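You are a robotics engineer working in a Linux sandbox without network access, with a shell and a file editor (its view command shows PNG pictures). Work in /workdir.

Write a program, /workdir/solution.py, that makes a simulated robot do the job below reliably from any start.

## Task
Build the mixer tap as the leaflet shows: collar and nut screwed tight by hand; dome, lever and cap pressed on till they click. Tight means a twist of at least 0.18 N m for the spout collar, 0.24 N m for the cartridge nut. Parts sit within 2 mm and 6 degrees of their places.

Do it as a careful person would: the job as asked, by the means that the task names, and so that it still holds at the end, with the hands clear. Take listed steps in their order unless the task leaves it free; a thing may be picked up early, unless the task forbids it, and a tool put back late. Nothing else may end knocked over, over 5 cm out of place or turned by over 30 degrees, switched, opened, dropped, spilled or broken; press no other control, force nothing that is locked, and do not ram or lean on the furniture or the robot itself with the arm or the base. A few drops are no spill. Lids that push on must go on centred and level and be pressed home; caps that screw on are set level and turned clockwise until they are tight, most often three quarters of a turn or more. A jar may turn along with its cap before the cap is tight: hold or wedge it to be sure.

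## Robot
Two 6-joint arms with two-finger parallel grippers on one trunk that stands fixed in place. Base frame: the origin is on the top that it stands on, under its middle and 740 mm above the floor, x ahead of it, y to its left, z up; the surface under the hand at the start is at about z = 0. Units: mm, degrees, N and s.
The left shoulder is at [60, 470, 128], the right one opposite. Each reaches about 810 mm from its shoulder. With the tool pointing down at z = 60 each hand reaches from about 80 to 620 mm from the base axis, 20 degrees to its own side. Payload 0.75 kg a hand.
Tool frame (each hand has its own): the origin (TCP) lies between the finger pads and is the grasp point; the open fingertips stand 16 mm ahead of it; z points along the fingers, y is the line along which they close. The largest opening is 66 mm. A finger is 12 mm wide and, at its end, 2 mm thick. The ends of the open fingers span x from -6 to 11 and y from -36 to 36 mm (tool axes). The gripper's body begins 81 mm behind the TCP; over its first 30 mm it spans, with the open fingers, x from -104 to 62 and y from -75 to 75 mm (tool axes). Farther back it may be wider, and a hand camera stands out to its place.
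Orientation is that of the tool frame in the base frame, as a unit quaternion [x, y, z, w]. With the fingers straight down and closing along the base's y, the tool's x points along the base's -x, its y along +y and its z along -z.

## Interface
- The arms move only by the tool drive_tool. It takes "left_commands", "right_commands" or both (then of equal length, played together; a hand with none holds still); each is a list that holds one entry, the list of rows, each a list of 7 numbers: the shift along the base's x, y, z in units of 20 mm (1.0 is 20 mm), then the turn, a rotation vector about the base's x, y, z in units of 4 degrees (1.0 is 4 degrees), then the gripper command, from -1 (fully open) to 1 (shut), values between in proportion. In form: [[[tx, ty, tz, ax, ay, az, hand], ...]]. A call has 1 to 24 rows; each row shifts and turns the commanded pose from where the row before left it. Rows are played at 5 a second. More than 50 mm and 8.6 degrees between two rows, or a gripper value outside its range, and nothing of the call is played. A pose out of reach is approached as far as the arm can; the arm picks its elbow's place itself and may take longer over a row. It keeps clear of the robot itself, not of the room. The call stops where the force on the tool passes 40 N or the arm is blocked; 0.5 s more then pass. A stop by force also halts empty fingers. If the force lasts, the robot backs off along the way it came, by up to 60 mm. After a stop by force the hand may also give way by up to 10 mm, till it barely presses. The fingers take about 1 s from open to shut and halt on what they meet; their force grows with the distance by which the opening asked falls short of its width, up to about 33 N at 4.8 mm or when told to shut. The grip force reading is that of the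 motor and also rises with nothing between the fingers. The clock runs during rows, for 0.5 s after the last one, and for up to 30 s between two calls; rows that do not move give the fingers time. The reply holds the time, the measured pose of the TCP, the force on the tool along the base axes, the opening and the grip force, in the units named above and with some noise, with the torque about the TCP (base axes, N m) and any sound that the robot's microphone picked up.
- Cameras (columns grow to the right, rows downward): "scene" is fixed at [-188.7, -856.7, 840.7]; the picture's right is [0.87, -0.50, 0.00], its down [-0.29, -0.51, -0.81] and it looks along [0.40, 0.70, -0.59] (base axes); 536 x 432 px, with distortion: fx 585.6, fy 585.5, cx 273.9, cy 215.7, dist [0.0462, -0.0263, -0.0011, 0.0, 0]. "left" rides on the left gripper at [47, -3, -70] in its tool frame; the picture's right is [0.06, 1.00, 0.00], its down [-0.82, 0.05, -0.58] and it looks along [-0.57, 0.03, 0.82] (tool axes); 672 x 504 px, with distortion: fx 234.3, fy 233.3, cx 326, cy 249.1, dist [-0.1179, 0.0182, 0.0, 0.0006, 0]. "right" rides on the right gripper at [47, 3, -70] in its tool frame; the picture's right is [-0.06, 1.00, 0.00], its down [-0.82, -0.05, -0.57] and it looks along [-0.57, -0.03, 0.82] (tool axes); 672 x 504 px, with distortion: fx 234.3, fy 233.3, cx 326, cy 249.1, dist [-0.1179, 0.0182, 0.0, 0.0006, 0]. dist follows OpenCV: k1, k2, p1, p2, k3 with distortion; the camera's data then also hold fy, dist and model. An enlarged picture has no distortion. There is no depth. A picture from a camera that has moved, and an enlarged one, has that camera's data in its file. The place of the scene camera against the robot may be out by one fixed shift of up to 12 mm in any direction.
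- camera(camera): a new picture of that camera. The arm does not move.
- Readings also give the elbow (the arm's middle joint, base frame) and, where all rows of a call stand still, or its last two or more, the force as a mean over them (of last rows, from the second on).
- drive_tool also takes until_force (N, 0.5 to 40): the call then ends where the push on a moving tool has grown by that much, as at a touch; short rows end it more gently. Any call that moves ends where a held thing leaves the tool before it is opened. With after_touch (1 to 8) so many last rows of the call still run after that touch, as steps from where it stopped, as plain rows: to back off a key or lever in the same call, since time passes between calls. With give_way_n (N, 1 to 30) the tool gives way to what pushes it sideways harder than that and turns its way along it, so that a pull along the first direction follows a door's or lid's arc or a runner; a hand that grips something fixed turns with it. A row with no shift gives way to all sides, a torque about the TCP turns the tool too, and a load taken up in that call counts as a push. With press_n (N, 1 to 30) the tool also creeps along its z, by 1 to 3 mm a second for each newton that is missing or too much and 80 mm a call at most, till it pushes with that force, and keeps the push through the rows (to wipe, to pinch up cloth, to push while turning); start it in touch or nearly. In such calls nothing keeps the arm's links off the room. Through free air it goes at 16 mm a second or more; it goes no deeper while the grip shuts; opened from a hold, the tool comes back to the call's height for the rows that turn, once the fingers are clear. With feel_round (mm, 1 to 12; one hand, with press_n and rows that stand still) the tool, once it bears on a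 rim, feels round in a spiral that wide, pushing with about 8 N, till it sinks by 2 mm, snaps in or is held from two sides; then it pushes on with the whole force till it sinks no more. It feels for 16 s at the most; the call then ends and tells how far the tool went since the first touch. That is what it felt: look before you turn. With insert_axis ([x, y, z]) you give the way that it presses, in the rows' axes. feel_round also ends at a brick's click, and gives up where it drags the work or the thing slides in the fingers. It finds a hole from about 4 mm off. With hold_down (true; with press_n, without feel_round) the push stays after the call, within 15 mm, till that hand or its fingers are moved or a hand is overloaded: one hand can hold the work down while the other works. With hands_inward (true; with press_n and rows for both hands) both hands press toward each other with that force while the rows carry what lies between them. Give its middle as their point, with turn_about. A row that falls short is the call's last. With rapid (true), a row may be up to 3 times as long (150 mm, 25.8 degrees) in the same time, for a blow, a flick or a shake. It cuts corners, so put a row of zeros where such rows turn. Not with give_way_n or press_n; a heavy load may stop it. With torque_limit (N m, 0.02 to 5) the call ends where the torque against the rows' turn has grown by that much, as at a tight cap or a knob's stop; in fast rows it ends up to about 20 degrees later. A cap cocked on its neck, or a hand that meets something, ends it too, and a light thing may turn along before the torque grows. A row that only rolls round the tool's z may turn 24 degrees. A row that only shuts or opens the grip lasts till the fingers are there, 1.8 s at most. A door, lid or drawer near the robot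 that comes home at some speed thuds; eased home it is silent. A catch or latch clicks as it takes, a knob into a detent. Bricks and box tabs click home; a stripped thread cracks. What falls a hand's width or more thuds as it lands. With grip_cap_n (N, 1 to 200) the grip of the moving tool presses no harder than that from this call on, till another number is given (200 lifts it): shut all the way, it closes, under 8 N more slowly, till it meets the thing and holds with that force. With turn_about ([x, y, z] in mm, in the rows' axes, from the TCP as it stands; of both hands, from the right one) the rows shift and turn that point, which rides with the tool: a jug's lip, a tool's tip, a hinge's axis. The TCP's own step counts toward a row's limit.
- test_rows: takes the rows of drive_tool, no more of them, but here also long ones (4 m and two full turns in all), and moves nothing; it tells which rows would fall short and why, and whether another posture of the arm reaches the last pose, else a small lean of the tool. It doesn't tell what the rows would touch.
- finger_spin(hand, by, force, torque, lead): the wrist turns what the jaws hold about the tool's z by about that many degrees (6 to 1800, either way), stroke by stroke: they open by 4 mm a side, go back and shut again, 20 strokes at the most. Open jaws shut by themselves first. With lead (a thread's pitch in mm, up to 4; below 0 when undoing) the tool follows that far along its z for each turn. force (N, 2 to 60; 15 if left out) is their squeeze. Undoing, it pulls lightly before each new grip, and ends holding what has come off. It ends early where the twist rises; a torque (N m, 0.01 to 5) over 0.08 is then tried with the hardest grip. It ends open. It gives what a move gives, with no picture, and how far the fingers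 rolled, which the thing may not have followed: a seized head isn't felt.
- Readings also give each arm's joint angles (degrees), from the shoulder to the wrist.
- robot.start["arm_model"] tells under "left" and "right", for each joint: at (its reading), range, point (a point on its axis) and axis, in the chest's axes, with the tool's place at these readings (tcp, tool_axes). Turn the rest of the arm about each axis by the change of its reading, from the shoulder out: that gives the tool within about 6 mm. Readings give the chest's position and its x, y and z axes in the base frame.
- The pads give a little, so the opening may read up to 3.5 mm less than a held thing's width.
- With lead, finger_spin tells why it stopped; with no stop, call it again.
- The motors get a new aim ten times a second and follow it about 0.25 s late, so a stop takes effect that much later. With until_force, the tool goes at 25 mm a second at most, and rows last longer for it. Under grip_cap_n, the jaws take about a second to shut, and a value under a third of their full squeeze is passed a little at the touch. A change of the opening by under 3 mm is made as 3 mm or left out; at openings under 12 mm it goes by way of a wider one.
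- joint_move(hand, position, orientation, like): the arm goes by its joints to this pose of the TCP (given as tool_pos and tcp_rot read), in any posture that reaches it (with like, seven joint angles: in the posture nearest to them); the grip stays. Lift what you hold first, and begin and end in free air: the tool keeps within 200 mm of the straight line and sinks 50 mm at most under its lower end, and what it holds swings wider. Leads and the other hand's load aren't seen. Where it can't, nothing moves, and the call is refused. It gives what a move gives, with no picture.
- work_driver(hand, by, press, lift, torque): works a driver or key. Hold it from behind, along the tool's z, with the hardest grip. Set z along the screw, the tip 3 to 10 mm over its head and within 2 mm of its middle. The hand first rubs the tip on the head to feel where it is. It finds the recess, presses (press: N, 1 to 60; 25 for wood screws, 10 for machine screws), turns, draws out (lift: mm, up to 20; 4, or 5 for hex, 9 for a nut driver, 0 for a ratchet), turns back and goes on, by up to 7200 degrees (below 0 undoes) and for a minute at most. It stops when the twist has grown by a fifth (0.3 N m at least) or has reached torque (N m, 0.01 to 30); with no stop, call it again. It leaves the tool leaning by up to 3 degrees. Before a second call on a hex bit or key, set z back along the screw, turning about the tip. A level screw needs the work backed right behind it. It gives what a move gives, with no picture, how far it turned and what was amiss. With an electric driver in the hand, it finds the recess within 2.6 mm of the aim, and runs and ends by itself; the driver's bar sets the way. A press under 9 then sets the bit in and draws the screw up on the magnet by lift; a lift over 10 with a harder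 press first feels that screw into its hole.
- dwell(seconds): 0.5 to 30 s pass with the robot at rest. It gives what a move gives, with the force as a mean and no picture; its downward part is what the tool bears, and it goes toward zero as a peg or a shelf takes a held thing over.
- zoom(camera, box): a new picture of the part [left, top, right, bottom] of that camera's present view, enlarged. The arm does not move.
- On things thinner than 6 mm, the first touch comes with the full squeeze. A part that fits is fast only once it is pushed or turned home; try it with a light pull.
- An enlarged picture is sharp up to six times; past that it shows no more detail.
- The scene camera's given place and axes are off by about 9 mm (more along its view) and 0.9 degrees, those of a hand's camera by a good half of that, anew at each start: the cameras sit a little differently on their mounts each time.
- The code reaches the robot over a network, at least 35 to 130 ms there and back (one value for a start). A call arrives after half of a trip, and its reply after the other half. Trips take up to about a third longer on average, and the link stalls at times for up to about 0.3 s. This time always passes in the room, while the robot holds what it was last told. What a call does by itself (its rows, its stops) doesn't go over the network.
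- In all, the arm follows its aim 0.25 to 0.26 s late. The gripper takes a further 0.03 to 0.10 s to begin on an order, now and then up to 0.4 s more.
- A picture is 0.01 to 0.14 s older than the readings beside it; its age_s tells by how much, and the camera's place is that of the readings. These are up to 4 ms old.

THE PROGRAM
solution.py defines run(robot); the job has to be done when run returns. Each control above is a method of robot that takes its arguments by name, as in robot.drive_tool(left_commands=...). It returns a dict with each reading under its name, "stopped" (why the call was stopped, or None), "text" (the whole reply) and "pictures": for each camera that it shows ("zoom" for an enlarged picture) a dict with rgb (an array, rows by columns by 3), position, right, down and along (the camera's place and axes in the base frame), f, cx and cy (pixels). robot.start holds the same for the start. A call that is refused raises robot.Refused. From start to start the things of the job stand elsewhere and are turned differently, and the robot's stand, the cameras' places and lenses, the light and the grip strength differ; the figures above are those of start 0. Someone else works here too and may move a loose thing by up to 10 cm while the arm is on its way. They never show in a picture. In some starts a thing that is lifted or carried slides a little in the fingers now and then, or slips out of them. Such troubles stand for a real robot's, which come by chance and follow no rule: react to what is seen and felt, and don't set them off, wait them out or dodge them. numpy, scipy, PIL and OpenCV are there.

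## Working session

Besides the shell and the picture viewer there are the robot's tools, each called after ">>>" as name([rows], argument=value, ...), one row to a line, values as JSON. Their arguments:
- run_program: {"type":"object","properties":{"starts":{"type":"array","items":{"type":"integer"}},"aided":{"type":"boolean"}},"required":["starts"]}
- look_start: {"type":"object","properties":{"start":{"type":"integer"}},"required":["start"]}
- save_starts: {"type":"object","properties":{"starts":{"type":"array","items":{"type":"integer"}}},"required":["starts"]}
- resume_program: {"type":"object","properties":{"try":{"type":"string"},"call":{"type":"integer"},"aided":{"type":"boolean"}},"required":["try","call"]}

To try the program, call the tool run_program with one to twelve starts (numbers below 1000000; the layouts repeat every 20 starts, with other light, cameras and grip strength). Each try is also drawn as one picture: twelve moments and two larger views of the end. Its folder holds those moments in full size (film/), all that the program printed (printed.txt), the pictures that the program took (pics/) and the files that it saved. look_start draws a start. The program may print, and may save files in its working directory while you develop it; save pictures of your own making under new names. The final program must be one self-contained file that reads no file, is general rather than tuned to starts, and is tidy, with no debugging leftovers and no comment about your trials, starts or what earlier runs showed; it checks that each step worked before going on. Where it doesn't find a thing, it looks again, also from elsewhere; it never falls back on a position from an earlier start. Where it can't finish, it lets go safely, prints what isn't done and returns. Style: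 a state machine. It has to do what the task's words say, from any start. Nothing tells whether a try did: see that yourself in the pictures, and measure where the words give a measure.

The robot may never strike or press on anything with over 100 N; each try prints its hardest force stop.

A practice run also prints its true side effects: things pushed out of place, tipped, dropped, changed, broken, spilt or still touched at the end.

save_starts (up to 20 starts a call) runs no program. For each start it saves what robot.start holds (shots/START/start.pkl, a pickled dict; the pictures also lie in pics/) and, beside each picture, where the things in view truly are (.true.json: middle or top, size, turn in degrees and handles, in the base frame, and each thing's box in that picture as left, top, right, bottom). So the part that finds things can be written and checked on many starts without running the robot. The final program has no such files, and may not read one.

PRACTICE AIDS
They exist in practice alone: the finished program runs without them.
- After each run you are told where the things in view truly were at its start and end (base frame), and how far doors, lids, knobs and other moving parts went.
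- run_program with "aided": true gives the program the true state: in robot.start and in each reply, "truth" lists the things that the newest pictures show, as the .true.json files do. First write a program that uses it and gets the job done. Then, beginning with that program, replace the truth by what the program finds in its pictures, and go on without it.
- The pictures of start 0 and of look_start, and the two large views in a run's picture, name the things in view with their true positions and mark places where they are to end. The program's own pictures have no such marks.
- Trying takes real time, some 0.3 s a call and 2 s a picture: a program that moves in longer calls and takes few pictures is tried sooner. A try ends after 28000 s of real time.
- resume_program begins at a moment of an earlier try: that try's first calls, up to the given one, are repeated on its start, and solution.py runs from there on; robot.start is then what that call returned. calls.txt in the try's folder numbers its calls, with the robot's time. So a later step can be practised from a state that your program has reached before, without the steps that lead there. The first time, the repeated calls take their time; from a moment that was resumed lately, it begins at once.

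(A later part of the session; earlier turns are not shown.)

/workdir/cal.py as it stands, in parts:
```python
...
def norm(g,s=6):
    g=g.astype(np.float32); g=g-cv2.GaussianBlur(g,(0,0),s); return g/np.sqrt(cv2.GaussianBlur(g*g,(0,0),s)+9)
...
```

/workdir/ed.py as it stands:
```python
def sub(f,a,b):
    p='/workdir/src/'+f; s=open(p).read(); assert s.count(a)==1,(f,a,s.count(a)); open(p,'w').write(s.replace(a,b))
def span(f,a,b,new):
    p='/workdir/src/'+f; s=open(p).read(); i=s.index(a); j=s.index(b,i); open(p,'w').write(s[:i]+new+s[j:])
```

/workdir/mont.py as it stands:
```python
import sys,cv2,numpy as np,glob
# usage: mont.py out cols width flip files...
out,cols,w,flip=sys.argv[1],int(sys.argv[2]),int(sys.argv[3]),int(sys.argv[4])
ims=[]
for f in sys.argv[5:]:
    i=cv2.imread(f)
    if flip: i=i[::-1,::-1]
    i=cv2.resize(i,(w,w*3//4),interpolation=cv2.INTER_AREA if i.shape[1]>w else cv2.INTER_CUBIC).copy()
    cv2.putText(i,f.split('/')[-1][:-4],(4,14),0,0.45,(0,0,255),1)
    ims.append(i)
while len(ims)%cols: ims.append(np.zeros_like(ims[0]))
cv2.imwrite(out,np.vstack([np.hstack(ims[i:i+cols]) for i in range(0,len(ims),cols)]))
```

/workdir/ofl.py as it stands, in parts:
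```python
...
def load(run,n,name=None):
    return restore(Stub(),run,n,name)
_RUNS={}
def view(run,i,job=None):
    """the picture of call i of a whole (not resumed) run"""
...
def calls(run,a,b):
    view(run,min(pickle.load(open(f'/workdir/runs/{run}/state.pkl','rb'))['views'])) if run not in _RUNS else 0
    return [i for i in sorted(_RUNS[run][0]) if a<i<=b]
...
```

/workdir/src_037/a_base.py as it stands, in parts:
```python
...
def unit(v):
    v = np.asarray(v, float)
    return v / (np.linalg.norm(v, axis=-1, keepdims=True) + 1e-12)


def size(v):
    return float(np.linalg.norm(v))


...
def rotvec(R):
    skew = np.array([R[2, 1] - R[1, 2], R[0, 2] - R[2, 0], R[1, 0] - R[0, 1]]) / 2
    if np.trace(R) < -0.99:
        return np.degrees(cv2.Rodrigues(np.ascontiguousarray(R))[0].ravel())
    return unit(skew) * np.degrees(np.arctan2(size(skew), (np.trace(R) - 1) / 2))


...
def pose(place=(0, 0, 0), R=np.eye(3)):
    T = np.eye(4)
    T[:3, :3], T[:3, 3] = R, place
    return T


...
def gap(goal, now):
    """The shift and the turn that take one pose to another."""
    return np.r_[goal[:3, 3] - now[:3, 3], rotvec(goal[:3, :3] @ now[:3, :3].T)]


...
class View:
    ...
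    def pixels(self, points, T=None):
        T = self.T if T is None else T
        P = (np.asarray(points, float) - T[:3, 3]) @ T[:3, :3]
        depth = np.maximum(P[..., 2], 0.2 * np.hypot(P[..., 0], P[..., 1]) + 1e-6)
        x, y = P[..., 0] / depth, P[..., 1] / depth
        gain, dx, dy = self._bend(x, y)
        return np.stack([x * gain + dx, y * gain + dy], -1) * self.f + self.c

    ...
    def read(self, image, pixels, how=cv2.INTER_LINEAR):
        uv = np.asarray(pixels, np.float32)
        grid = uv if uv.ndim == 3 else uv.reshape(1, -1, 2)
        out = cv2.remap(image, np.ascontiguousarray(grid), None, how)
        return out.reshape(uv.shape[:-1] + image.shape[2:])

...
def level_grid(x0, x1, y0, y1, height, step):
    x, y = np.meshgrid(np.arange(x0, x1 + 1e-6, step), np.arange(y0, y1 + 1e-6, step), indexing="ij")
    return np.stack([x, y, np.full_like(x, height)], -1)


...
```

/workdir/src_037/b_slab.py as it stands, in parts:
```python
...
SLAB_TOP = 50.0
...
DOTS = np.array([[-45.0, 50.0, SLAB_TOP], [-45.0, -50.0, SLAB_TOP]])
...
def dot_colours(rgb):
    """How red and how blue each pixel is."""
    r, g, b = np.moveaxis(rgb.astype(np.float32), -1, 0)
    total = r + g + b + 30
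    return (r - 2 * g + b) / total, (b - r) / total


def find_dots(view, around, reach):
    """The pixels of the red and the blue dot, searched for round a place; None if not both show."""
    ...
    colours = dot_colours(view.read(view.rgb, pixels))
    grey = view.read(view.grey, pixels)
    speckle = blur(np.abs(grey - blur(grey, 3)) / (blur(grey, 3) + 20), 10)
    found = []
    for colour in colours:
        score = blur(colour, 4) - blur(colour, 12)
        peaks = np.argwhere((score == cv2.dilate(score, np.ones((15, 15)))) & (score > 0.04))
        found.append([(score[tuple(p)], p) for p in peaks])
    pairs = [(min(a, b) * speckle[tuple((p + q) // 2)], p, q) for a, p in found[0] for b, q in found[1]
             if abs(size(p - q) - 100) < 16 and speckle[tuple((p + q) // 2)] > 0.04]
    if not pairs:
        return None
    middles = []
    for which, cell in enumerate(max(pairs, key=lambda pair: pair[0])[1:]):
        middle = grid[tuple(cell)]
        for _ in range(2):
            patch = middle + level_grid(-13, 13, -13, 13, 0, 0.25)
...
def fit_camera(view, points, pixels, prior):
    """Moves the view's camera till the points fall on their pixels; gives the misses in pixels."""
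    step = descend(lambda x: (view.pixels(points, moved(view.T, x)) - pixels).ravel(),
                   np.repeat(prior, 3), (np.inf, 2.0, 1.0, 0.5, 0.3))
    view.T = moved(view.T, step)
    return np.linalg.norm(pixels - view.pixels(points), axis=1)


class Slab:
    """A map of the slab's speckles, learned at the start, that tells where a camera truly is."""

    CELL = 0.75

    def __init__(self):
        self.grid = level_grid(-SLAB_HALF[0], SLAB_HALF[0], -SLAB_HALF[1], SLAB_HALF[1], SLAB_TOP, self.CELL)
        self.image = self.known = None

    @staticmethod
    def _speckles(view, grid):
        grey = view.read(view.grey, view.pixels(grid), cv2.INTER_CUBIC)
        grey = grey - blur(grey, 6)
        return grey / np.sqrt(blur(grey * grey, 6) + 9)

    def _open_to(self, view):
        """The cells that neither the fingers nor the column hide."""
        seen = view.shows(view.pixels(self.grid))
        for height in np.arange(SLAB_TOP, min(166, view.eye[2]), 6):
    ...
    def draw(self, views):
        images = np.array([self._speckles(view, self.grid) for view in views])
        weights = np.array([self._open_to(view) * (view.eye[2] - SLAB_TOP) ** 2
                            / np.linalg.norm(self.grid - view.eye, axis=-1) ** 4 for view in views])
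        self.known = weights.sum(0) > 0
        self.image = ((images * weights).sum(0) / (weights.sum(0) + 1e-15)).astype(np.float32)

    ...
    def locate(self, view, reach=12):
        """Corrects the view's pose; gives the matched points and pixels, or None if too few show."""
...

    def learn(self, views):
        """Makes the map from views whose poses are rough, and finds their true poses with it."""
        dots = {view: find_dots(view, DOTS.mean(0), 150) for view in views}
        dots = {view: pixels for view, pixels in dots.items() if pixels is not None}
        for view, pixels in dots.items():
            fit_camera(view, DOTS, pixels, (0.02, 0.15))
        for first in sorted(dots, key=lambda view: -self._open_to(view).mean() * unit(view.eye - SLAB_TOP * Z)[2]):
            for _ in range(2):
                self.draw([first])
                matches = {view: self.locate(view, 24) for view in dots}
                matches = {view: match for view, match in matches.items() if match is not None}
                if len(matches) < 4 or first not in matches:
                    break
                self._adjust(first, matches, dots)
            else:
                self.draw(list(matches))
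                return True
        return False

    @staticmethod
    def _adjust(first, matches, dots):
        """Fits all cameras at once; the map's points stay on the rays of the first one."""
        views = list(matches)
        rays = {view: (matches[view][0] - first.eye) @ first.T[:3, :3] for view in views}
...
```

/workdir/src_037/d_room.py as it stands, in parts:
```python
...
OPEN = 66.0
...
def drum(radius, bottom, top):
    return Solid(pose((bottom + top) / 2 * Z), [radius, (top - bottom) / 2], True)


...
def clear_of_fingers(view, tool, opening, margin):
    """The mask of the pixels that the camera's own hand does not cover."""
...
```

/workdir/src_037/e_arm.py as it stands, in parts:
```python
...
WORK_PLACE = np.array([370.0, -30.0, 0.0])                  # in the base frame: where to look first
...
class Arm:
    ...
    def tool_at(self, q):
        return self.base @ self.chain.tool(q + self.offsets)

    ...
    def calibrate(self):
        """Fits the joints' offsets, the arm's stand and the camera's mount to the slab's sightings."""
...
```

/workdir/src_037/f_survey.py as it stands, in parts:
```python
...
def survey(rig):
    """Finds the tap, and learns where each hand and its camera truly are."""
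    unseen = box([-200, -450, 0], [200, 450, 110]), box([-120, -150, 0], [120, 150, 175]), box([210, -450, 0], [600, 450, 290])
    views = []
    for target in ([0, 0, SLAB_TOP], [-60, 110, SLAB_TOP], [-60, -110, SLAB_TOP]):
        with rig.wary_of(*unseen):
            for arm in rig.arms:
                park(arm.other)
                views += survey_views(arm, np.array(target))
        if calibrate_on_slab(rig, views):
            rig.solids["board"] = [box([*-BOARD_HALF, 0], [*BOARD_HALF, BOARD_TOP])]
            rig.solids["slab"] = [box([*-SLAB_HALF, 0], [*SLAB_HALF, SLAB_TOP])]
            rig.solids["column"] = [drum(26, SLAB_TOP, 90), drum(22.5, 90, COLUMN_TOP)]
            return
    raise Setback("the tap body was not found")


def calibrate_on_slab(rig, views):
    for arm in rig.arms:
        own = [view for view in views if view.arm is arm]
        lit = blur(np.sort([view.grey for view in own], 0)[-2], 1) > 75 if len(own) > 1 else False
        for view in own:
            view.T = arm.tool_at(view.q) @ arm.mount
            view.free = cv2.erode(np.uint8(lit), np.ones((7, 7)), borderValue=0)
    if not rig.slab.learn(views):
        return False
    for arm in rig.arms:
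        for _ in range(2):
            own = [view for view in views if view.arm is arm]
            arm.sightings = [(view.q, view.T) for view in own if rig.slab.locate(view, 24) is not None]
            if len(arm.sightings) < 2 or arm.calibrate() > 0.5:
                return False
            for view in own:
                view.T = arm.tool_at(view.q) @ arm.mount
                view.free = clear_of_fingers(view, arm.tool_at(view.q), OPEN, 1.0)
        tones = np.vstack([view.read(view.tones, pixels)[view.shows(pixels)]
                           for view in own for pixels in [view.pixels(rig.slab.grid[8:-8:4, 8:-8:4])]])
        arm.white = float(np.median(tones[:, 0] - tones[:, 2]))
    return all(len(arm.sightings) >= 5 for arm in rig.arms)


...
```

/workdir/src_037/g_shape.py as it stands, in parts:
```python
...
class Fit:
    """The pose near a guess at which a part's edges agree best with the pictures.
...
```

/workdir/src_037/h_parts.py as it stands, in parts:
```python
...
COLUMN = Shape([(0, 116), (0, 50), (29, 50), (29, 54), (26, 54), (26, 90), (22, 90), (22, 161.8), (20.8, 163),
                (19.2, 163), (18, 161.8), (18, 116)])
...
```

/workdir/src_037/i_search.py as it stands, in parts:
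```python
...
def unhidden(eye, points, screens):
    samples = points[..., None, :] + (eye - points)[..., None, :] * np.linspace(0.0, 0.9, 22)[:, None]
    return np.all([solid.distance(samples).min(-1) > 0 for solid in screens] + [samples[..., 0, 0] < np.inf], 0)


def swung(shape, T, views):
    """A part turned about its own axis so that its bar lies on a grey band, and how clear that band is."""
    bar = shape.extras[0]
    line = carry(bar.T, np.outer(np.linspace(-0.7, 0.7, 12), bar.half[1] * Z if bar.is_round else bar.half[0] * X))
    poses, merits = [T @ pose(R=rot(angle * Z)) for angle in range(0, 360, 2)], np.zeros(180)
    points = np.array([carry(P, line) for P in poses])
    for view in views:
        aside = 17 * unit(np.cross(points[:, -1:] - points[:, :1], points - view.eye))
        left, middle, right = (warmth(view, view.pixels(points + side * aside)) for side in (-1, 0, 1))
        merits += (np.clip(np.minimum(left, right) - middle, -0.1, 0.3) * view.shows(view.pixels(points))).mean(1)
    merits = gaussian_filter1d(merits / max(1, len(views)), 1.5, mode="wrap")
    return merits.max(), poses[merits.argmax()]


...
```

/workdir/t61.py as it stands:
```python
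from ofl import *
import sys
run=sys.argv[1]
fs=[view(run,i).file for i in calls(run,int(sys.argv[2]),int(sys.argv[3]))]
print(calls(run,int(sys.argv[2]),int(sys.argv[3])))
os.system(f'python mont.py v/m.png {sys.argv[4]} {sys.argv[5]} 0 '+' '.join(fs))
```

View /workdir/v/m.png

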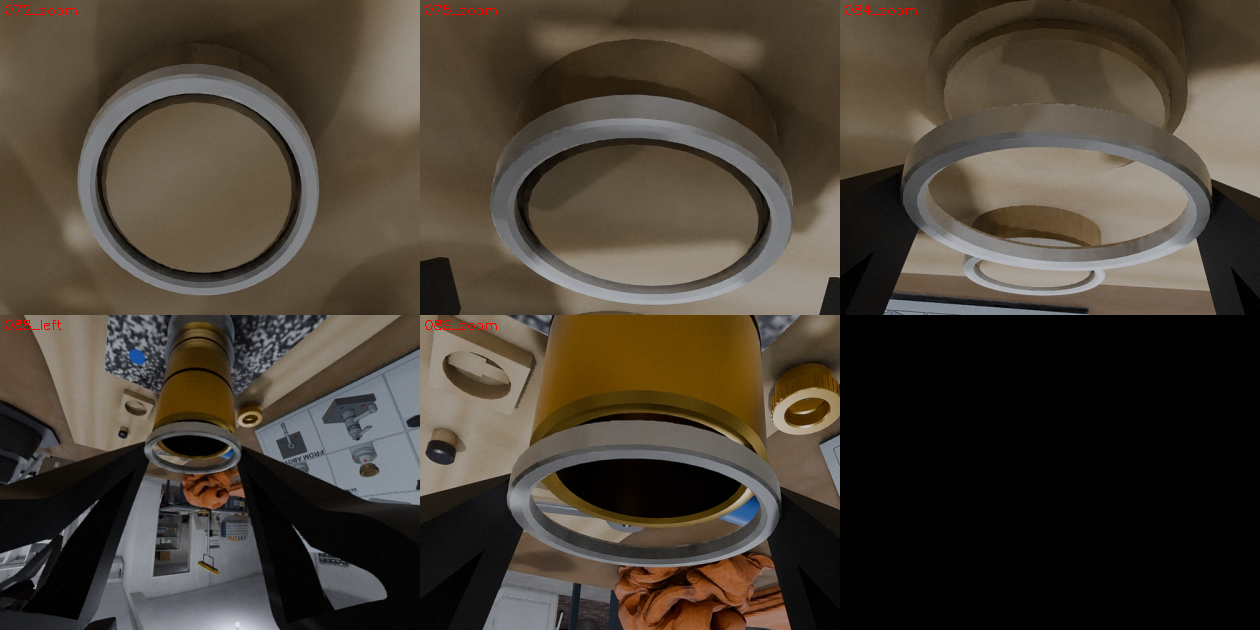

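```bash
cd /workdir; export OMP_NUM_THREADS=1 OPENBLAS_NUM_THREADS=1; cat > t62.py <<'E'
from ofl import *
import sys
for run in sys.argv[1:]:
    cks=pickle.load(open(f'runs/{run}/ck.pkl','rb')); n=min(k[0] for k in cks)
    job,st=load(run,n); print(run,n)
    for a in job.rig.arms:
        print(a.hand,len(a.sightings),'off',a.offsets,'mount',gap(a.mount,a.given_mount),'base',a.base[:3,3],rotvec(a.base[:3,:3]),'res',round(a.calibrate(),2))
    ims=[]
    for i in calls(run,0,n):
        v=view(run,i,job); a=v.arm; v.T=a.tool_at(v.q)@a.mount; v.free=clear_of_fingers(v,a.tool_at(v.q),OPEN,1.0)
        ok=job.rig.slab.locate(v,24) is not None
        f=Fit(COLUMN,[v],pose(),(3,3,3,0.3,0.3,0.01))
        d=find_dots(v,DOTS.mean(0),150)
        print(i,a.hand,ok,'column',round(f.score,2),f.T[:3,3],None if d is None else (v.pixels(DOTS)-d).ravel())
        g=level_grid(-90,90,-100,100,SLAB_TOP,0.7); im=v.read(v.rgb,v.pixels(g))[:,:,::-1].copy(); ims.append(im)
    while len(ims)%4: ims.append(ims[0]*0)
    cv2.imwrite('v/m.png',np.vstack([np.hstack(ims[k:k+4]) for k in range(0,len(ims),4)]))
E
python t62.py 037_start250 037_start245
```

```text
037_start250 32
left 6 off [ 0.03  0.6   0.03 -2.58 -0.37  0.75] mount [-1.79 -4.31 -2.22  0.03 -0.29 -0.01] base [-376.25   14.11   -1.51] [ 0.21 -0.74 -0.78] res 0.05
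right 6 off [ 0.   -0.15 -0.11  0.66 -2.32  2.84] mount [ 1.79  1.71 -3.72  0.19  0.27  0.07] base [-377.18   14.67   -0.47] [-0.09  0.17 -0.24] res 0.03
5 left True column 0.49 [ 2.94 -4.22 -4.87] [ 0.09 -0.09  0.11 -0.1 ]
7 left True column 0.46 [ 2.65 -0.06 -2.86] [-0.01 -0.15 -0.1  -0.08]
10 left True column 0.48 [ 0.84 -1.87 -2.47] [ 0.1  -0.17  0.1  -0.19]
12 left True column 0.47 [-0.1  -1.01 -0.36] None
15 left True column 0.48 [ 1.53 -0.63 -4.2 ] [0.   0.09 0.05 0.01]
17 left True column 0.49 [ 1.49 -0.06 -0.52] [-0.05 -0.03  0.03 -0.01]
20 right True column 0.46 [ 1.75  3.35 -4.63] [-0.06 -0.09 -0.09 -0.15]
23 right True column 0.48 [ 1.77  0.03 -1.82] [-0.06 -0.11 -0.15 -0.04]
26 right True column 0.46 [ 0.57  2.44 -2.64] [ 0.04 -0.15 -0.03 -0.21]
28 right True column 0.47 [-0.18  0.77 -2.6 ] [  -0.08   -0.14  -17.33 -143.37]
30 right True column 0.43 [ 0.49  0.9  -0.09] [ -0.02  -0.09  68.7  -92.26]
32 right True column 0.5 [ 0.58 -0.04  0.95] [-0.05 -0.04  0.01 -0.02]
037_start245 32
left 6 off [ 0.01  0.12 -0.16 -0.42 -2.43  2.38] mount [-1.37  4.9  -2.08 -0.37 -0.45 -0.08] base [-374.73   75.81    1.62] [ 0.12 -0.18 -1.79] res 0.16
right 6 off [-0.03  0.85 -0.75  2.14  0.24 -2.87] mount [  3.81  -0.79 -21.     0.33  -0.42  -0.08] base [-362.56   68.79    0.93] [ 0.08 -0.44 -2.21] res 0.1
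5 left True column 0.5 [-0.54 -0.3   6.59] [ 0.01 -0.57  3.2  -1.57]
7 left True column 0.48 [-3.25 -2.58  5.74] [ 0.22 -0.64  4.93 -1.34]
10 left True column 0.5 [1.42 0.77 5.82] [-0.12 -0.6   1.97 -1.46]
12 left True column 0.49 [2.49 0.04 8.32] [-0.51 -0.34  1.85 -3.92]
15 left True column 0.53 [-2.1  -1.11  8.2 ] [ 0.42 -0.39  5.15  1.36]
17 left True column 0.54 [-3.03 -2.63  7.8 ] [ 0.62 -0.5   6.49  2.9 ]
20 right True column 0.49 [-2.87 -7.9   8.12] [ 0.38 -0.06  1.44  5.34]
23 right True column 0.51 [-0.84 -5.18  5.07] [ 0.34 -0.52  5.33 -0.34]
26 right True column 0.45 [ 0.6  -1.67  4.58] [-0.27 -0.04 -5.47  2.69]
28 right True column 0.51 [ 0.62 -7.08  7.  ] [   0.42    0.08   58.87 -103.46]
30 right True column 0.49 [-0.18 -6.82  7.9 ] [   0.41    0.22   62.41 -122.18]
32 right True column 0.5 [-2.72 -3.63 10.34] [ 0.58 -0.34  6.05  3.58]
```

View /workdir/v/m.png

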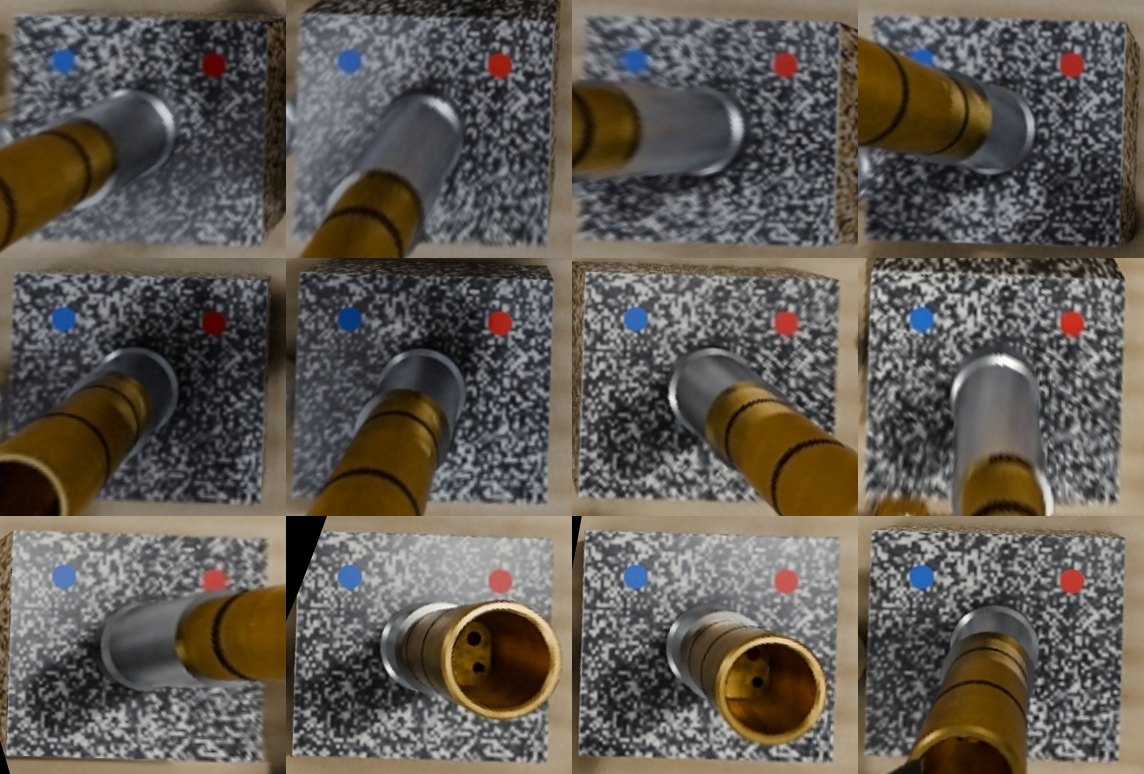

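```bash
cd /workdir; export OMP_NUM_THREADS=1 OPENBLAS_NUM_THREADS=1; cat ed.py - > /tmp/e.py <<'E'
sub('b_slab.py',"""    pairs = [(min(a, b) * speckle[tuple((p + q) // 2)], p, q) for a, p in found[0] for b, q in found[1]""",
"""    pairs = [(a * b * speckle[tuple((p + q) // 2)], p, q) for a, p in found[0] for b, q in found[1]""")
span('b_slab.py',"    def learn(self, views):","    @staticmethod\n    def _adjust",'''    def learn(self, views):
        """Makes the map from views whose poses are rough, and finds their true poses with it."""
        dots = {view: find_dots(view, DOTS.mean(0), 150) for view in views}
        dots = {view: pixels for view, pixels in dots.items() if pixels is not None}
        rough = {view: view.T for view in dots}
        for first in sorted(dots, key=lambda view: -self._open_to(view).mean() * unit(view.eye - SLAB_TOP * Z)[2]):
            for view, pixels in dots.items():
                view.T = rough[view]
                fit_camera(view, DOTS, pixels, (0.02, 0.15))
            for allowed in (8.0, 1.0):
                self.draw([first])
                matches = {view: self.locate(view, 24) for view in dots}
                matches = {view: match for view, match in matches.items()
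                           if match is not None and np.abs(view.pixels(DOTS) - dots[view]).max() < allowed}
                if len(matches) < max(4, len(dots) / 2) or first not in matches:
                    break
                self._adjust(first, matches, dots)
            else:
                self.draw(list(matches))
                return True
        return False

''')
E
python /tmp/e.py; cat > t63.py <<'E'
from ofl import *
import sys,ofl
for run in sys.argv[1:]:
    cks=pickle.load(open(f'runs/{run}/ck.pkl','rb')); n=min(k[0] for k in cks)
    job,st=load(run,n); rig=job.rig; old=[(a.offsets,a.base,a.mount) for a in rig.arms]; r0=[round(a.calibrate(),2) for a in rig.arms]
    for a in rig.arms: a.mount,a.offsets,a.base=a.given_mount,np.zeros(6),pose(-WORK_PLACE)
    vs=[view(run,i,job) for i in calls(run,0,n)]
    adj=Slab._adjust; notes=[]
    def a2(first,matches,dots): notes.append((vs.index(first),len(matches),len(dots),round(max(np.abs(v.pixels(DOTS)-dots[v]).max() for v in matches),1))); adj(first,matches,dots)
    Slab._adjust=staticmethod(a2); ok=calibrate_on_slab(rig,vs); Slab._adjust=staticmethod(adj)
    print(run,ok,notes,r0,[round(a.calibrate(),2) for a in rig.arms],[gap(a.mount,a.given_mount)[:3].round() for a in rig.arms],[round(size((a.base-o[1])[:3,3]),1) for a,o in zip(rig.arms,old)])
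    ofl._RUNS.clear()
E
python t63.py $(cd runs; ls -d 037*) | sed 's/np.float64//g; s/array//g'
```

```text
037_start240 True [(11, 8, 11, (0.7)), (11, 8, 11, (0.2))] [(0.04), (0.06)] [(0.04), (0.06)] [([-0., -0., -2.]), ([ 1., -5.,  5.])] [0.1, 0.2]
037_start241 True [(11, 10, 10, (0.3)), (11, 10, 10, (0.2))] [(0.04), (0.04)] [(0.04), (0.04)] [([3., 2., 1.]), ([1., 6., 6.])] [0.0, 0.0]
037_start242 True [(11, 5, 7, (0.2)), (11, 5, 7, (0.2))] [(0.03), (0.09)] [(0.04), (0.09)] [([-4.,  2.,  6.]), ([-1.,  1., -2.])] [0.4, 0.4]
037_start243 True [(11, 10, 10, (1.9)), (11, 9, 10, (0.3))] [(0.08), (0.05)] [(0.08), (0.05)] [([-3.,  4.,  2.]), ([-2.,  4.,  4.])] [0.1, 0.0]
037_start244 True [(11, 9, 12, (0.3)), (11, 9, 12, (0.2))] [(0.04), (0.03)] [(0.04), (0.03)] [([ 1.,  0., -4.]), ([ 1., -2.,  1.])] [0.1, 0.1]
037_start245 True [(11, 4, 6, (0.4)), (11, 4, 6, (0.5))] [(0.16), (0.1)] [(0.06), (0.05)] [([-4.,  5., 12.]), ([ 2., -2., -6.])] [11.8, 4.4]
037_start246 True [(11, 10, 10, (0.3)), (11, 10, 10, (0.2))] [(0.06), (0.05)] [(0.06), (0.05)] [([ 4., -6., -2.]), ([ 3.,  2., -2.])] [0.1, 0.2]
037_start247 True [(11, 8, 10, (0.3)), (11, 8, 10, (0.2))] [(0.06), (0.05)] [(0.06), (0.05)] [([4., 4., 2.]), ([-0.,  0., -4.])] [0.1, 0.3]
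037_start248 True [(11, 8, 10, (0.5)), (11, 8, 10, (0.2))] [(0.08), (0.05)] [(0.06), (0.06)] [([ 4., -2.,  2.]), ([ 2., -5.,  4.])] [0.2, 0.2]
037_start249 True [(11, 8, 10, (0.3)), (11, 8, 10, (0.2))] [(0.04), (0.05)] [(0.04), (0.05)] [([-0.,  6., -1.]), ([-4., -5., -1.])] [0.0, 0.0]
037_start250 True [(11, 9, 10, (0.3)), (11, 9, 10, (0.2))] [(0.05), (0.03)] [(0.05), (0.04)] [([-2., -4., -2.]), ([ 2.,  2., -4.])] [0.1, 0.2]
037_start251 True [(11, 8, 9, (0.3)), (11, 8, 9, (0.2))] [(0.08), (0.04)] [(0.07), (0.04)] [([1., 0., 4.]), ([ 4.,  2., -4.])] [0.2, 0.1]
```

```bash
cd /workdir; export OMP_NUM_THREADS=1 OPENBLAS_NUM_THREADS=1; cat > t64.py <<'E'
from ofl import *
import sys,ofl
ims=[]
for run in sys.argv[1:]:
    cks=pickle.load(open(f'runs/{run}/ck.pkl','rb')); n=min(k[0] for k in cks)
    job,st=load(run,n); rig=job.rig
    for a in rig.arms: a.mount,a.offsets,a.base=a.given_mount,np.zeros(6),pose(-WORK_PLACE)
    vs=[view(run,i,job) for i in calls(run,0,n)]
    got={}; fd=find_dots
    def f2(v,a,r):
        d=fd(v,a,r); got[v]=(d,v.T.copy(),v.free); return d
    ofl.find_dots=f2; calibrate_on_slab(rig,vs); ofl.find_dots=fd
    s=''
    for v in vs:
        d,T,free=got[v]; true=v.pixels(DOTS); hid=not all(unhidden(v.eye,p,[drum(27,52,163)]) for p in DOTS)
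        c='.' if d is not None and np.abs(d-true).max()<2 else 'h' if d is None and hid else 'N' if d is None else 'F'; s+=c
        if c in 'NF':
            v.T=T; g=level_grid(-195,105,-150,150,SLAB_TOP,1.0); P=v.pixels(g); im=v.read(v.rgb,P)[:,:,::-1].copy(); im[v.read(free,P)==0]//=2
            if d is not None:
                for u in d: k=np.unravel_index(np.linalg.norm(P-u,axis=-1).argmin(),P.shape[:2]); cv2.circle(im,(int(k[1]),int(k[0])),12,(0,255,0),1)
            cv2.putText(im,run[-3:]+c,(4,14),0,0.5,(0,0,255),1); ims.append(im)
    print(run,s); ofl._RUNS.clear()
ims=ims[:12]
while len(ims)%4: ims.append(ims[0]*0)
if ims: cv2.imwrite('v/m.png',np.vstack([np.hstack(ims[k:k+4]) for k in range(0,len(ims),4)]))
E
python t64.py 037_start245 037_start242 037_start244 037_start247
```

```text
037_start245 NNNhNN...FF.
037_start242 N.NFN...NFN.
037_start244 ...F.....FF.
037_start247 ..Fh.....NF.
```

View /workdir/v/m.png

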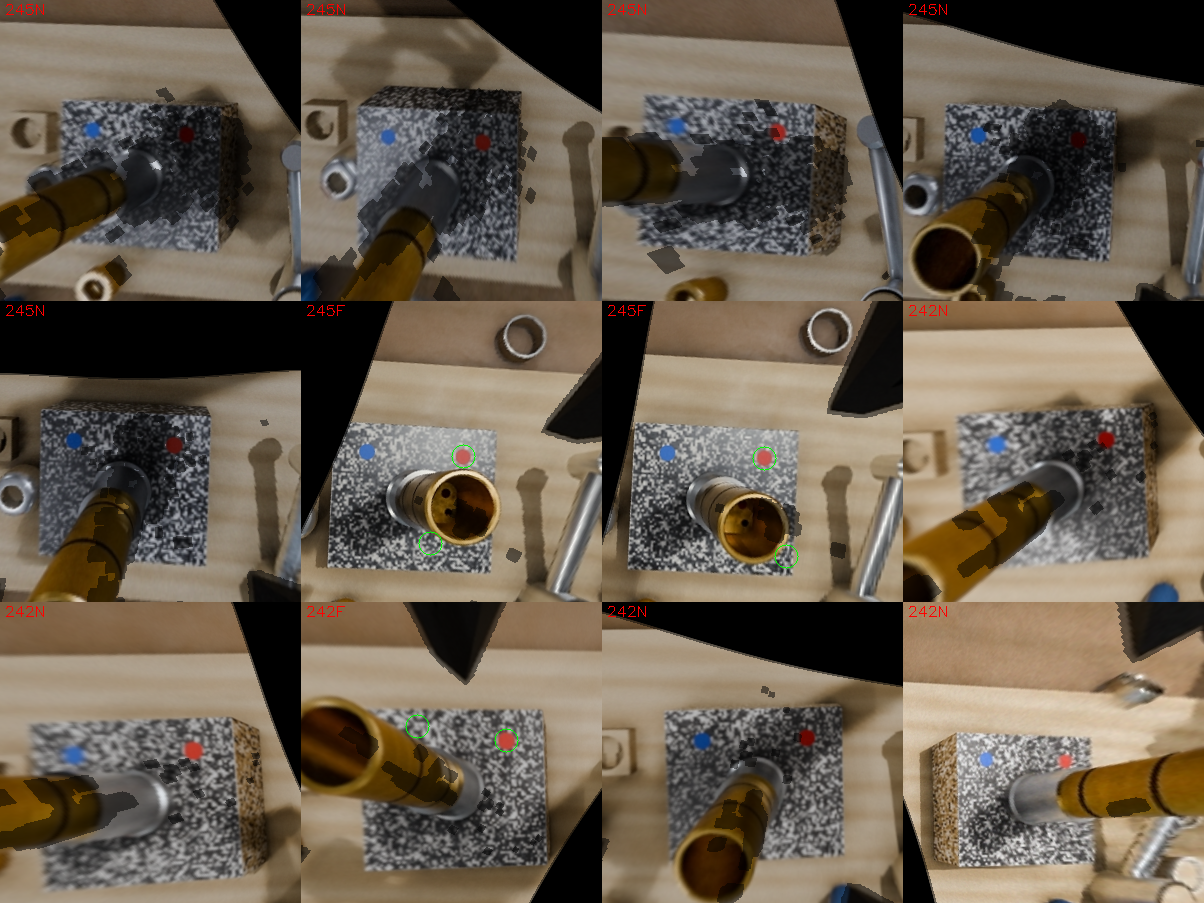

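```bash
cd /workdir; export OMP_NUM_THREADS=1 OPENBLAS_NUM_THREADS=1; cat src/d_room.py; sed -n '/^class View/,$p' src/a_base.py
```

```text
# ---------------------------------------------------------------- keeping clear of things

OPEN = 66.0
BOARD_TOP = 12.0
BOARD_HALF = np.array([160.0, 400.0])
COLUMN_TOP = 163.0


class Solid:
    """A box or a cylinder along its own z."""

    def __init__(self, T, half, is_round):
        self.T, self.half, self.is_round = T, np.array(half, float), is_round

    def placed(self, T):
        return Solid(T @ self.T, self.half, self.is_round)

    def distance(self, points):
        p = np.abs((points - self.T[:3, 3]) @ self.T[:3, :3])
        if self.is_round:
            p = np.stack([np.hypot(p[..., 0], p[..., 1]), p[..., 2]], -1)
        p = p - self.half
        return np.linalg.norm(np.maximum(p, 0), axis=-1) + np.minimum(p.max(-1), 0)

    def lines(self, eye):
        """The ends of the edges: a box's twelve, or a cylinder's sides from an eye and chords of its top."""
        if self.is_round:
            seen = carry(inverse(self.T), eye)
            angle = np.degrees(np.arccos(min(1.0, self.half[0] / size(seen[:2]))))
            ends = [[self.half[0] * along(heading(seen) + side * angle) + end * self.half[1] * Z for end in (-1, 1)]
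                    for side in (-1, 1)]
            ends += [[self.half[0] * along(a + b) + self.half[1] * Z for b in (0, 18)] for a in range(0, 360, 18)]
        else:
            ends = [[np.roll([end, a, b], k) * self.half for end in (-1, 1)]
                    for k in range(3) for a in (-1, 1) for b in (-1, 1)]
        return carry(self.T, ends)

    def skin(self, step=12.0):
        """Points spread over the surface."""
        spans = [np.linspace(-h, h, int(2 * h / step) + 2) for h in self.half]
        if self.is_round:
            angles = np.linspace(0, 360, int(6.3 * self.half[0] / step) + 6, endpoint=False)
            points = [self.half[0] * along(a) + z * Z for a in angles for z in spans[1]]
        else:
            points = np.stack(np.meshgrid(*spans), -1).reshape(-1, 3)
            points = points[(np.abs(points) == self.half).any(1)]
        return carry(self.T, points)


def box(low, high):
    return Solid(pose(np.add(low, high) / 2), np.subtract(high, low) / 2, False)


def drum(radius, bottom, top):
    return Solid(pose((bottom + top) / 2 * Z), [radius, (top - bottom) / 2], True)


def upright_to(axis):
    """The least turn that takes z to this axis."""
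    return rot(unit(np.cross(Z, axis) + 1e-9 * X) * between(Z, axis))


def rod(radius, a, b):
    run = np.subtract(b, a)
    return Solid(pose(np.add(a, b) / 2, upright_to(run)), [radius, size(run) / 2], True)


def clearance(points, solids):
    return min((solid.distance(points).min() for solid in solids), default=np.inf)


def finger_section(z, opening):
    """A finger's span in x and y of the tool, at a depth z."""
    back = np.minimum(17.0 - z, 62.0)
    return (-1.5 - 0.39 * back, 8.5 + 0.35 * back,
            opening / 2 + 0.08 * back, opening / 2 + 3.0 + 0.40 * back)


HAND_BODY = [box([-30, -75, -125], [30, 75, -81]), box([35, -12, -95], [62, 12, -62]),
             box([-104, -28, -150], [-30, 28, -90]), box([-30, -35, -230], [30, 35, -125])]
BODY_POINTS = np.concatenate([solid.skin(22.0) for solid in HAND_BODY])


def hand_points(opening):
    points = []
    for z in (17, 9, 0, -10, -20, -32, -45, -62):
        x0, x1, y0, y1 = finger_section(z, opening)
        points += [[x, side * y, z] for x in (x0, (x0 + x1) / 2, x1) for y in (y0, y1) for side in (-1, 1)]
    return np.vstack([points, BODY_POINTS])


def clear_of_fingers(view, tool, opening, margin):
    """The mask of the pixels that the camera's own hand does not cover."""
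    height, width = view.free.shape
    pixels = np.stack(np.meshgrid(np.arange(1.5, width, 4), np.arange(1.5, height, 4)), -1)
    rays, eye = view.rays(pixels) @ tool[:3, :3], carry(inverse(tool), view.eye)
    covered = rays[..., 2] < 0.16
    for z in np.arange(17.0 + margin, eye[2] + 4, -1.5):
        x, y = np.moveaxis(eye[:2] + rays[..., :2] * (z - eye[2]) / np.maximum(rays[..., 2:], 0.16), -1, 0)
        x0, x1, y0, y1 = finger_section(min(z, 17.0), opening)
        covered |= (x > x0 - margin) & (x < x1 + margin) & (np.abs(y) > y0 - margin) & (np.abs(y) < y1 + margin)
    free = cv2.resize((~covered).astype(np.uint8), (width, height), interpolation=cv2.INTER_NEAREST)
    return cv2.erode(free, np.ones((5, 5)), borderValue=0)
class View:
    """One picture, with its camera's lens and best known pose."""

    def __init__(self, picture, T):
        self.rgb = np.ascontiguousarray(picture["rgb"])
        self.f = np.array([picture["f"], picture.get("fy", picture["f"])])
        self.c = np.array([picture["cx"], picture["cy"]]) - 0.5
        self.dist = np.array(picture.get("dist", np.zeros(5)), float)
        self.T = T
        self.free = np.ones(self.rgb.shape[:2], np.uint8)
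        self.arm, self.q, self.screens = None, None, []

    @cached_property
    def grey(self):
        return cv2.cvtColor(self.rgb, cv2.COLOR_RGB2GRAY).astype(np.float32)

    @cached_property
    def tones(self):
        return np.log(self.rgb.astype(np.float32) + 30)

    @property
    def eye(self):
        return self.T[:3, 3]

    def _bend(self, x, y):
        k1, k2, p1, p2, k3 = self.dist
        r2 = x * x + y * y
        return (1 + r2 * (k1 + r2 * (k2 + r2 * k3)),
                2 * p1 * x * y + p2 * (r2 + 2 * x * x), p1 * (r2 + 2 * y * y) + 2 * p2 * x * y)

    def pixels(self, points, T=None):
        T = self.T if T is None else T
        P = (np.asarray(points, float) - T[:3, 3]) @ T[:3, :3]
        depth = np.maximum(P[..., 2], 0.2 * np.hypot(P[..., 0], P[..., 1]) + 1e-6)
        x, y = P[..., 0] / depth, P[..., 1] / depth
        gain, dx, dy = self._bend(x, y)
        return np.stack([x * gain + dx, y * gain + dy], -1) * self.f + self.c

    def rays(self, pixels):
        seen = (np.asarray(pixels, float) - self.c) / self.f
        x, y = seen[..., 0], seen[..., 1]
        for _ in range(25):
            gain, dx, dy = self._bend(x, y)
            x, y = (seen[..., 0] - dx) / gain, (seen[..., 1] - dy) / gain
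        return unit(np.stack([x, y, np.ones_like(x)], -1) @ self.T[:3, :3].T)

    def on_level(self, pixels, height):
        rays = self.rays(pixels)
        return self.eye + rays * ((height - self.eye[2]) / rays[..., 2])[..., None]

    def read(self, image, pixels, how=cv2.INTER_LINEAR):
        uv = np.asarray(pixels, np.float32)
        grid = uv if uv.ndim == 3 else uv.reshape(1, -1, 2)
        out = cv2.remap(image, np.ascontiguousarray(grid), None, how)
        return out.reshape(uv.shape[:-1] + image.shape[2:])

    def shows(self, pixels):
        """Whether these pixels lie in the picture and clear of the fingers."""
        return self.read(self.free, pixels, cv2.INTER_NEAREST) > 0


def level_grid(x0, x1, y0, y1, height, step):
    x, y = np.meshgrid(np.arange(x0, x1 + 1e-6, step), np.arange(y0, y1 + 1e-6, step), indexing="ij")
    return np.stack([x, y, np.full_like(x, height)], -1)


def blur(image, sigma):
    return cv2.GaussianBlur(np.asarray(image, np.float32), (0, 0), sigma)


def summit(score):
    """Where a score map peaks, to a fraction of a cell; None if that is on its border."""
    i, j = np.unravel_index(score.argmax(), score.shape)
    if not (0 < i < score.shape[0] - 1 and 0 < j < score.shape[1] - 1):
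        return None
    row, column = score[i - 1:i + 2, j], score[i, j - 1:j + 2]
    return np.array([i, j]) + [(s[0] - s[2]) / (2 * (s[0] - 2 * s[1] + s[2]) - 1e-9) for s in (row, column)]
```

```bash
cd /workdir; export OMP_NUM_THREADS=1 OPENBLAS_NUM_THREADS=1; cat ed.py - > /tmp/e.py <<'E'
span('f_survey.py',"""    for arm in rig.arms:
        own = [view for view in views if view.arm is arm]
        lit =""","    if not rig.slab.learn(views)","""    for view in views:
        view.T = view.arm.tool_at(view.q) @ view.arm.mount
""")
sub('b_slab.py',"    return (r - 2 * g + b) / total, (b - r) / total","    return np.maximum(r - 2 * g + b, 0) / total, np.maximum(b - r, 0) / total")
sub('f_survey.py',"arm.calibrate() > 0.5","arm.calibrate() > 0.2")
E
python /tmp/e.py; python t64.py $(cd runs; ls -d 037*);  python t63.py $(cd runs; ls -d 037*) | sed 's/np.float64//g; s/array//g'
```

```text
037_start240 ...h....NN..
037_start241 ...h........
037_start242 ..Nh....N...
037_start243 ...F.....N..
037_start244 ...h.....N..
037_start245 ...h.....F..
037_start246 ...h........
037_start247 ..Nh.....N..
037_start248 ...h....NN..
037_start249 ...F....NN..
037_start250 ...h.....N..
037_start251 ..Nh........
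037_start240 True [(11, 9, 9, (0.6)), (11, 9, 9, (0.2))] [(0.04), (0.06)] [(0.04), (0.05)] [([-0., -0., -2.]), ([ 1., -5.,  5.])] [0.1, 0.1]
037_start241 True [(11, 11, 11, (0.6)), (11, 11, 11, (0.2))] [(0.04), (0.04)] [(0.04), (0.04)] [([3., 2., 1.]), ([1., 6., 6.])] [0.0, 0.1]
037_start242 True [(11, 9, 9, (0.7)), (11, 9, 9, (0.2))] [(0.03), (0.09)] [(0.04), (0.05)] [([-4.,  2.,  6.]), ([-1.,  1., -1.])] [0.2, 0.2]
037_start243 True [(11, 11, 11, (1.9)), (11, 10, 11, (0.3))] [(0.08), (0.05)] [(0.09), (0.04)] [([-3.,  3.,  2.]), ([-2.,  4.,  4.])] [0.2, 0.2]
037_start244 True [(11, 10, 10, (0.4)), (11, 10, 10, (0.2))] [(0.04), (0.03)] [(0.05), (0.03)] [([ 0.,  0., -4.]), ([ 1., -2.,  1.])] [0.1, 0.2]
037_start245 True [(11, 10, 11, (0.4)), (11, 10, 11, (0.5))] [(0.16), (0.1)] [(0.07), (0.03)] [([-4.,  5., 11.]), ([ 2., -2., -6.])] [11.7, 4.6]
037_start246 True [(11, 11, 11, (0.3)), (11, 11, 11, (0.2))] [(0.06), (0.05)] [(0.06), (0.04)] [([ 4., -6., -2.]), ([ 3.,  2., -2.])] [0.2, 0.1]
037_start247 True [(11, 9, 9, (0.3)), (11, 9, 9, (0.2))] [(0.06), (0.05)] [(0.06), (0.05)] [([4., 4., 2.]), ([-0.,  0., -4.])] [0.0, 0.0]
037_start248 True [(11, 9, 9, (0.8)), (11, 9, 9, (0.2))] [(0.08), (0.05)] [(0.07), (0.05)] [([ 4., -2.,  2.]), ([ 2., -5.,  4.])] [0.0, 0.0]
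037_start249 True [(11, 9, 10, (0.3)), (11, 9, 10, (0.2))] [(0.04), (0.05)] [(0.04), (0.05)] [([-0.,  5., -1.]), ([-4., -5., -1.])] [0.2, 0.1]
037_start250 True [(11, 10, 10, (0.3)), (11, 10, 10, (0.2))] [(0.05), (0.03)] [(0.05), (0.03)] [([-2., -4., -2.]), ([ 2.,  2., -4.])] [0.0, 0.0]
037_start251 True [(11, 10, 10, (0.3)), (11, 10, 10, (0.2))] [(0.08), (0.04)] [(0.08), (0.03)] [([1., 0., 4.]), ([ 4.,  2., -4.])] [0.1, 0.2]
```

```bash
cd /workdir; export OMP_NUM_THREADS=1 OPENBLAS_NUM_THREADS=1; awk '/STATE examine spout/{f=1} f{print}' runs/037_start244/log.txt | grep -v sides | cut -c1-190 | head -52
```

```text
STATE examine spout left call 93 t 196.6 real 323
   examined 0.5 616 [-1.87  0.24  1.97  0.79 -1.38 -2.69]
   part [120.66 170.18  13.97] tilt 1.6 yaw -0.7 truth d [-0.1 -0.5 -1.9] tilt 2 yaw 0.0 open 65.6
STATE grasp spout left call 96 t 200.8 real 331
   plan left yaw -82 lean 29 pad [ 0.  -0.  42.5]
   refit spout 0.53 611 [ 0.18  0.41 -0.07  0.41 -0.27 -0.18]
        miss [-1.26 -0.65 -7.79] side 1.27
        miss [-0.11 -0.13 -3.32] side 0.18
        miss [ 0.09 -0.15 -0.91] side 0.07
        miss [0.44 0.54 0.82] side -0.69
   at part [0.46 0.51 0.83 0.1  0.17 0.22] [ 1.2 -0.2  2.9]
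   # 107 drive_tool stopped in row 22 (left hand): the held thing left the tool; the commanded pose is now the measured one
SETBACK spout grasp the left arm stopped: stopped in row 22 (left hand): the held thing left the tool; the commanded pose is now the measured one
STATE recover spout left call 107 t 223.5 real 364
STATE examine spout left call 109 t 227.7 real 367
STATE locate spout left call 109 t 227.7 real 367
    runners spout [(0.03, [27.0, 163.0, 77.0], 150), (-0.06, [29.0, 157.0, 62.0], 150), (-0.06, [19.0, 185.0, 117.0], 0)]
   located 0.29 [  -3.31  -10.42   35.08 -118.7   -11.9    66.21] [(np.float64(0.03), array([ 95., 174., 108.])), (np.float64(-0.06), array([ 89., 153., 108.]))]
SETBACK spout locate it is not here
STATE recover spout left call 120 t 243.8 real 399
STATE scan spout left call 122 t 257.6 real 408
    runners cartridge [(0.51, [-29.0, -160.0, 57.0], 0), (0.18, [-29.0, -160.0, 55.0], 38), (0.16, [-4.0, -149.0, 28.0], 100)]
    runners nut [(0.51, [50.0, -160.0, 23.0], 0), (0.16, [224.0, -415.0, 11.0], 0), (0.13, [295.0, -437.0, 17.0], 25)]
    runners cap [(0.95, [-40.0, -250.0, 27.0], 0), (0.38, [-59.0, 140.0, 27.0], 0), (0.37, [-47.0, -181.0, 20.0], 25)]
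    runners upper slide ring [(0.98, [100.0, 269.0, 27.0], 0), (0.9, [-175.0, 223.0, 15.0], 0), (0.54, [149.0, 7.0, 17.0], 0)]
    runners dome [(0.81, [142.0, 10.0, 22.0], 0), (0.5, [-169.0, 224.0, 27.0], 13), (0.46, [-176.0, 218.0, 20.0], 25)]
    runners collar [(0.81, [-176.0, 224.0, 19.0], 0), (0.33, [16.0, 269.0, 19.0], 0), (0.3, [130.0, 163.0, 29.0], 25)]
    runners lever [(0.88, [79.0, -260.0, 33.0], 0), (0.29, [-9.0, 149.0, 33.0], 0), (0.1, [152.0, -5.0, 21.0], 0)]
    runners spout [(0.18, [66.0, 168.0, 2.0], 50), (0.12, [49.0, 158.0, 54.0], 0), (0.05, [294.0, -421.0, -3.0], 50)]
STATE choose spout left call 143 t 296.8 real 467
STATE examine spout left call 143 t 296.8 real 467
STATE locate spout left call 143 t 296.8 real 467
    runners spout [(0.57, [39.0, 151.0, 48.0], 38), (0.34, [55.0, 142.0, 25.0], 150), (0.2, [30.0, 159.0, 65.0], 38)]
   located 0.51 [ -3.99  -0.88  12.19   4.05 -29.36   7.33] [(np.float64(0.57), array([107., 165.,  79.])), (np.float64(0.34), array([105., 165.,  77.]))]
   part [116.86 169.71  58.19] tilt 29.6 yaw 6.9 truth d [-0.1  0.1 -1.2] tilt 30 yaw 8.0 open 65.9
STATE grasp spout left call 154 t 331.5 real 524
   plan left yaw -96 lean 38 pad [ 0.  -0.  42.5]
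   refit spout 0.54 618 [ 0.15 -0.05 -1.41  0.22  0.12 -0.44]
        miss [ -1.22   0.49 -15.91] side 0.38
        miss [ -1.24   1.17 -15.95] side -0.15
        miss [ -1.16   3.42 -16.04] side -1.98
        miss [ -1.16   4.85 -15.88] side -3.1
   # 164 drive_tool stops so far: 1, the hardest at 46 N | stopped in row 3 (left hand): the force on the tool passed its limit at 46 N (the readings are from after the stop); the commanded 
SETBACK spout grasp the left arm stopped: stopped in row 3 (left hand): the force on the tool passed its limit at 46 N (the readings are from after the stop); the commanded pose is now the m
STATE recover spout left call 164 t 372.1 real 561
   # 165 drive_tool stops so far: 1, the hardest at 46 N
   # 166 drive_tool stops so far: 1, the hardest at 46 N
STATE examine spout left call 166 t 375.1 real 566
STATE locate spout left call 166 t 375.1 real 566
   # 167 joint_move stops so far: 1, the hardest at 46 N
   # 168 drive_tool stops so far: 1, the hardest at 46 N
   # 171 drive_tool stops so far: 1, the hardest at 46 N
```

```bash
cd /workdir; export OMP_NUM_THREADS=1 OPENBLAS_NUM_THREADS=1; python - <<'E'
import pickle
L=pickle.load(open('runs/037_start244/log.pkl','rb'))
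last=None
for i,(n,kw,r) in enumerate(L):
    T={t['name']:t for t in r.get('truth') or []}
    if 'tap spout' in T and 100<i<260:
        t=T['tap spout']; k=(t['centre'],t['tilt'],t['yaw'])
        if k!=last: print(i,n,k,t.get('foot_top_z'))
        last=k
for i in range(156,166):
    n,kw,r=L[i]; print(i,n,r.get('left_tool_pos'),r.get('left_contact_force'),r.get('left_wrist_torque'),r.get('left_opening'))
E
python t61.py 037_start244 145 158 3 420; ls runs/037_start244/film
```

```text
101 drive_tool ([416.0, 155.0, 52.0], 2, -90.0) [7.0, 98.0]
107 drive_tool ([404.0, 153.0, 69.0], 35, -92.0) [-24.0, 163.0]
108 drive_tool ([403.0, 143.0, 57.0], 30, -82.0) [-30.0, 144.0]
160 drive_tool ([404.0, 143.0, 57.0], 30, -82.0) [-30.0, 144.0]
161 drive_tool ([404.0, 142.0, 57.0], 30, -82.0) [-30.0, 144.0]
162 drive_tool ([404.0, 140.0, 57.0], 30, -81.0) [-32.0, 145.0]
163 drive_tool ([405.0, 139.0, 56.0], 30, -80.0) [-32.0, 145.0]
156 zoom None None None None
157 camera None None None None
158 drive_tool [466.7, 160.8, 140.6] [-2.3, 0.6, -0.9] [0.02, -0.15, 0.01] 61.1
159 drive_tool [466.8, 159.6, 134.2] [-0.2, -0.9, 2.2] [0.08, 0.1, -0.04] 61.1
160 drive_tool [466.3, 156.8, 120.9] [-0.8, 2.0, 8.3] [0.17, 0.28, -0.11] 60.8
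161 drive_tool [466.4, 156.4, 120.9] [-4.6, 5.9, 15.7] [0.29, 0.56, -0.22] 60.8
162 drive_tool [466.4, 154.5, 120.8] [-5.6, 6.0, 22.8] [0.3, 0.69, -0.15] 60.2
163 drive_tool [466.5, 153.4, 120.6] [-10.2, 8.6, 33.2] [0.34, 1.12, -0.23] 60.2
164 drive_tool [466.2, 153.7, 121.7] [-1.8, 0.1, 3.4] [-0.09, -0.02, 0.03] 60.8
165 drive_tool [465.8, 153.7, 121.6] [-0.9, -0.6, 1.0] [-0.08, -0.05, 0.08] 60.8
[146, 147, 150, 151, 153, 154, 156, 157]
00_0s.png
01_30s.png
02_61s.png
03_94s.png
04_140s.png
05_178s.png
06_224s.png
07_288s.png
08_386s.png
09_511s.png
10_673s.png
11_860s.png
```

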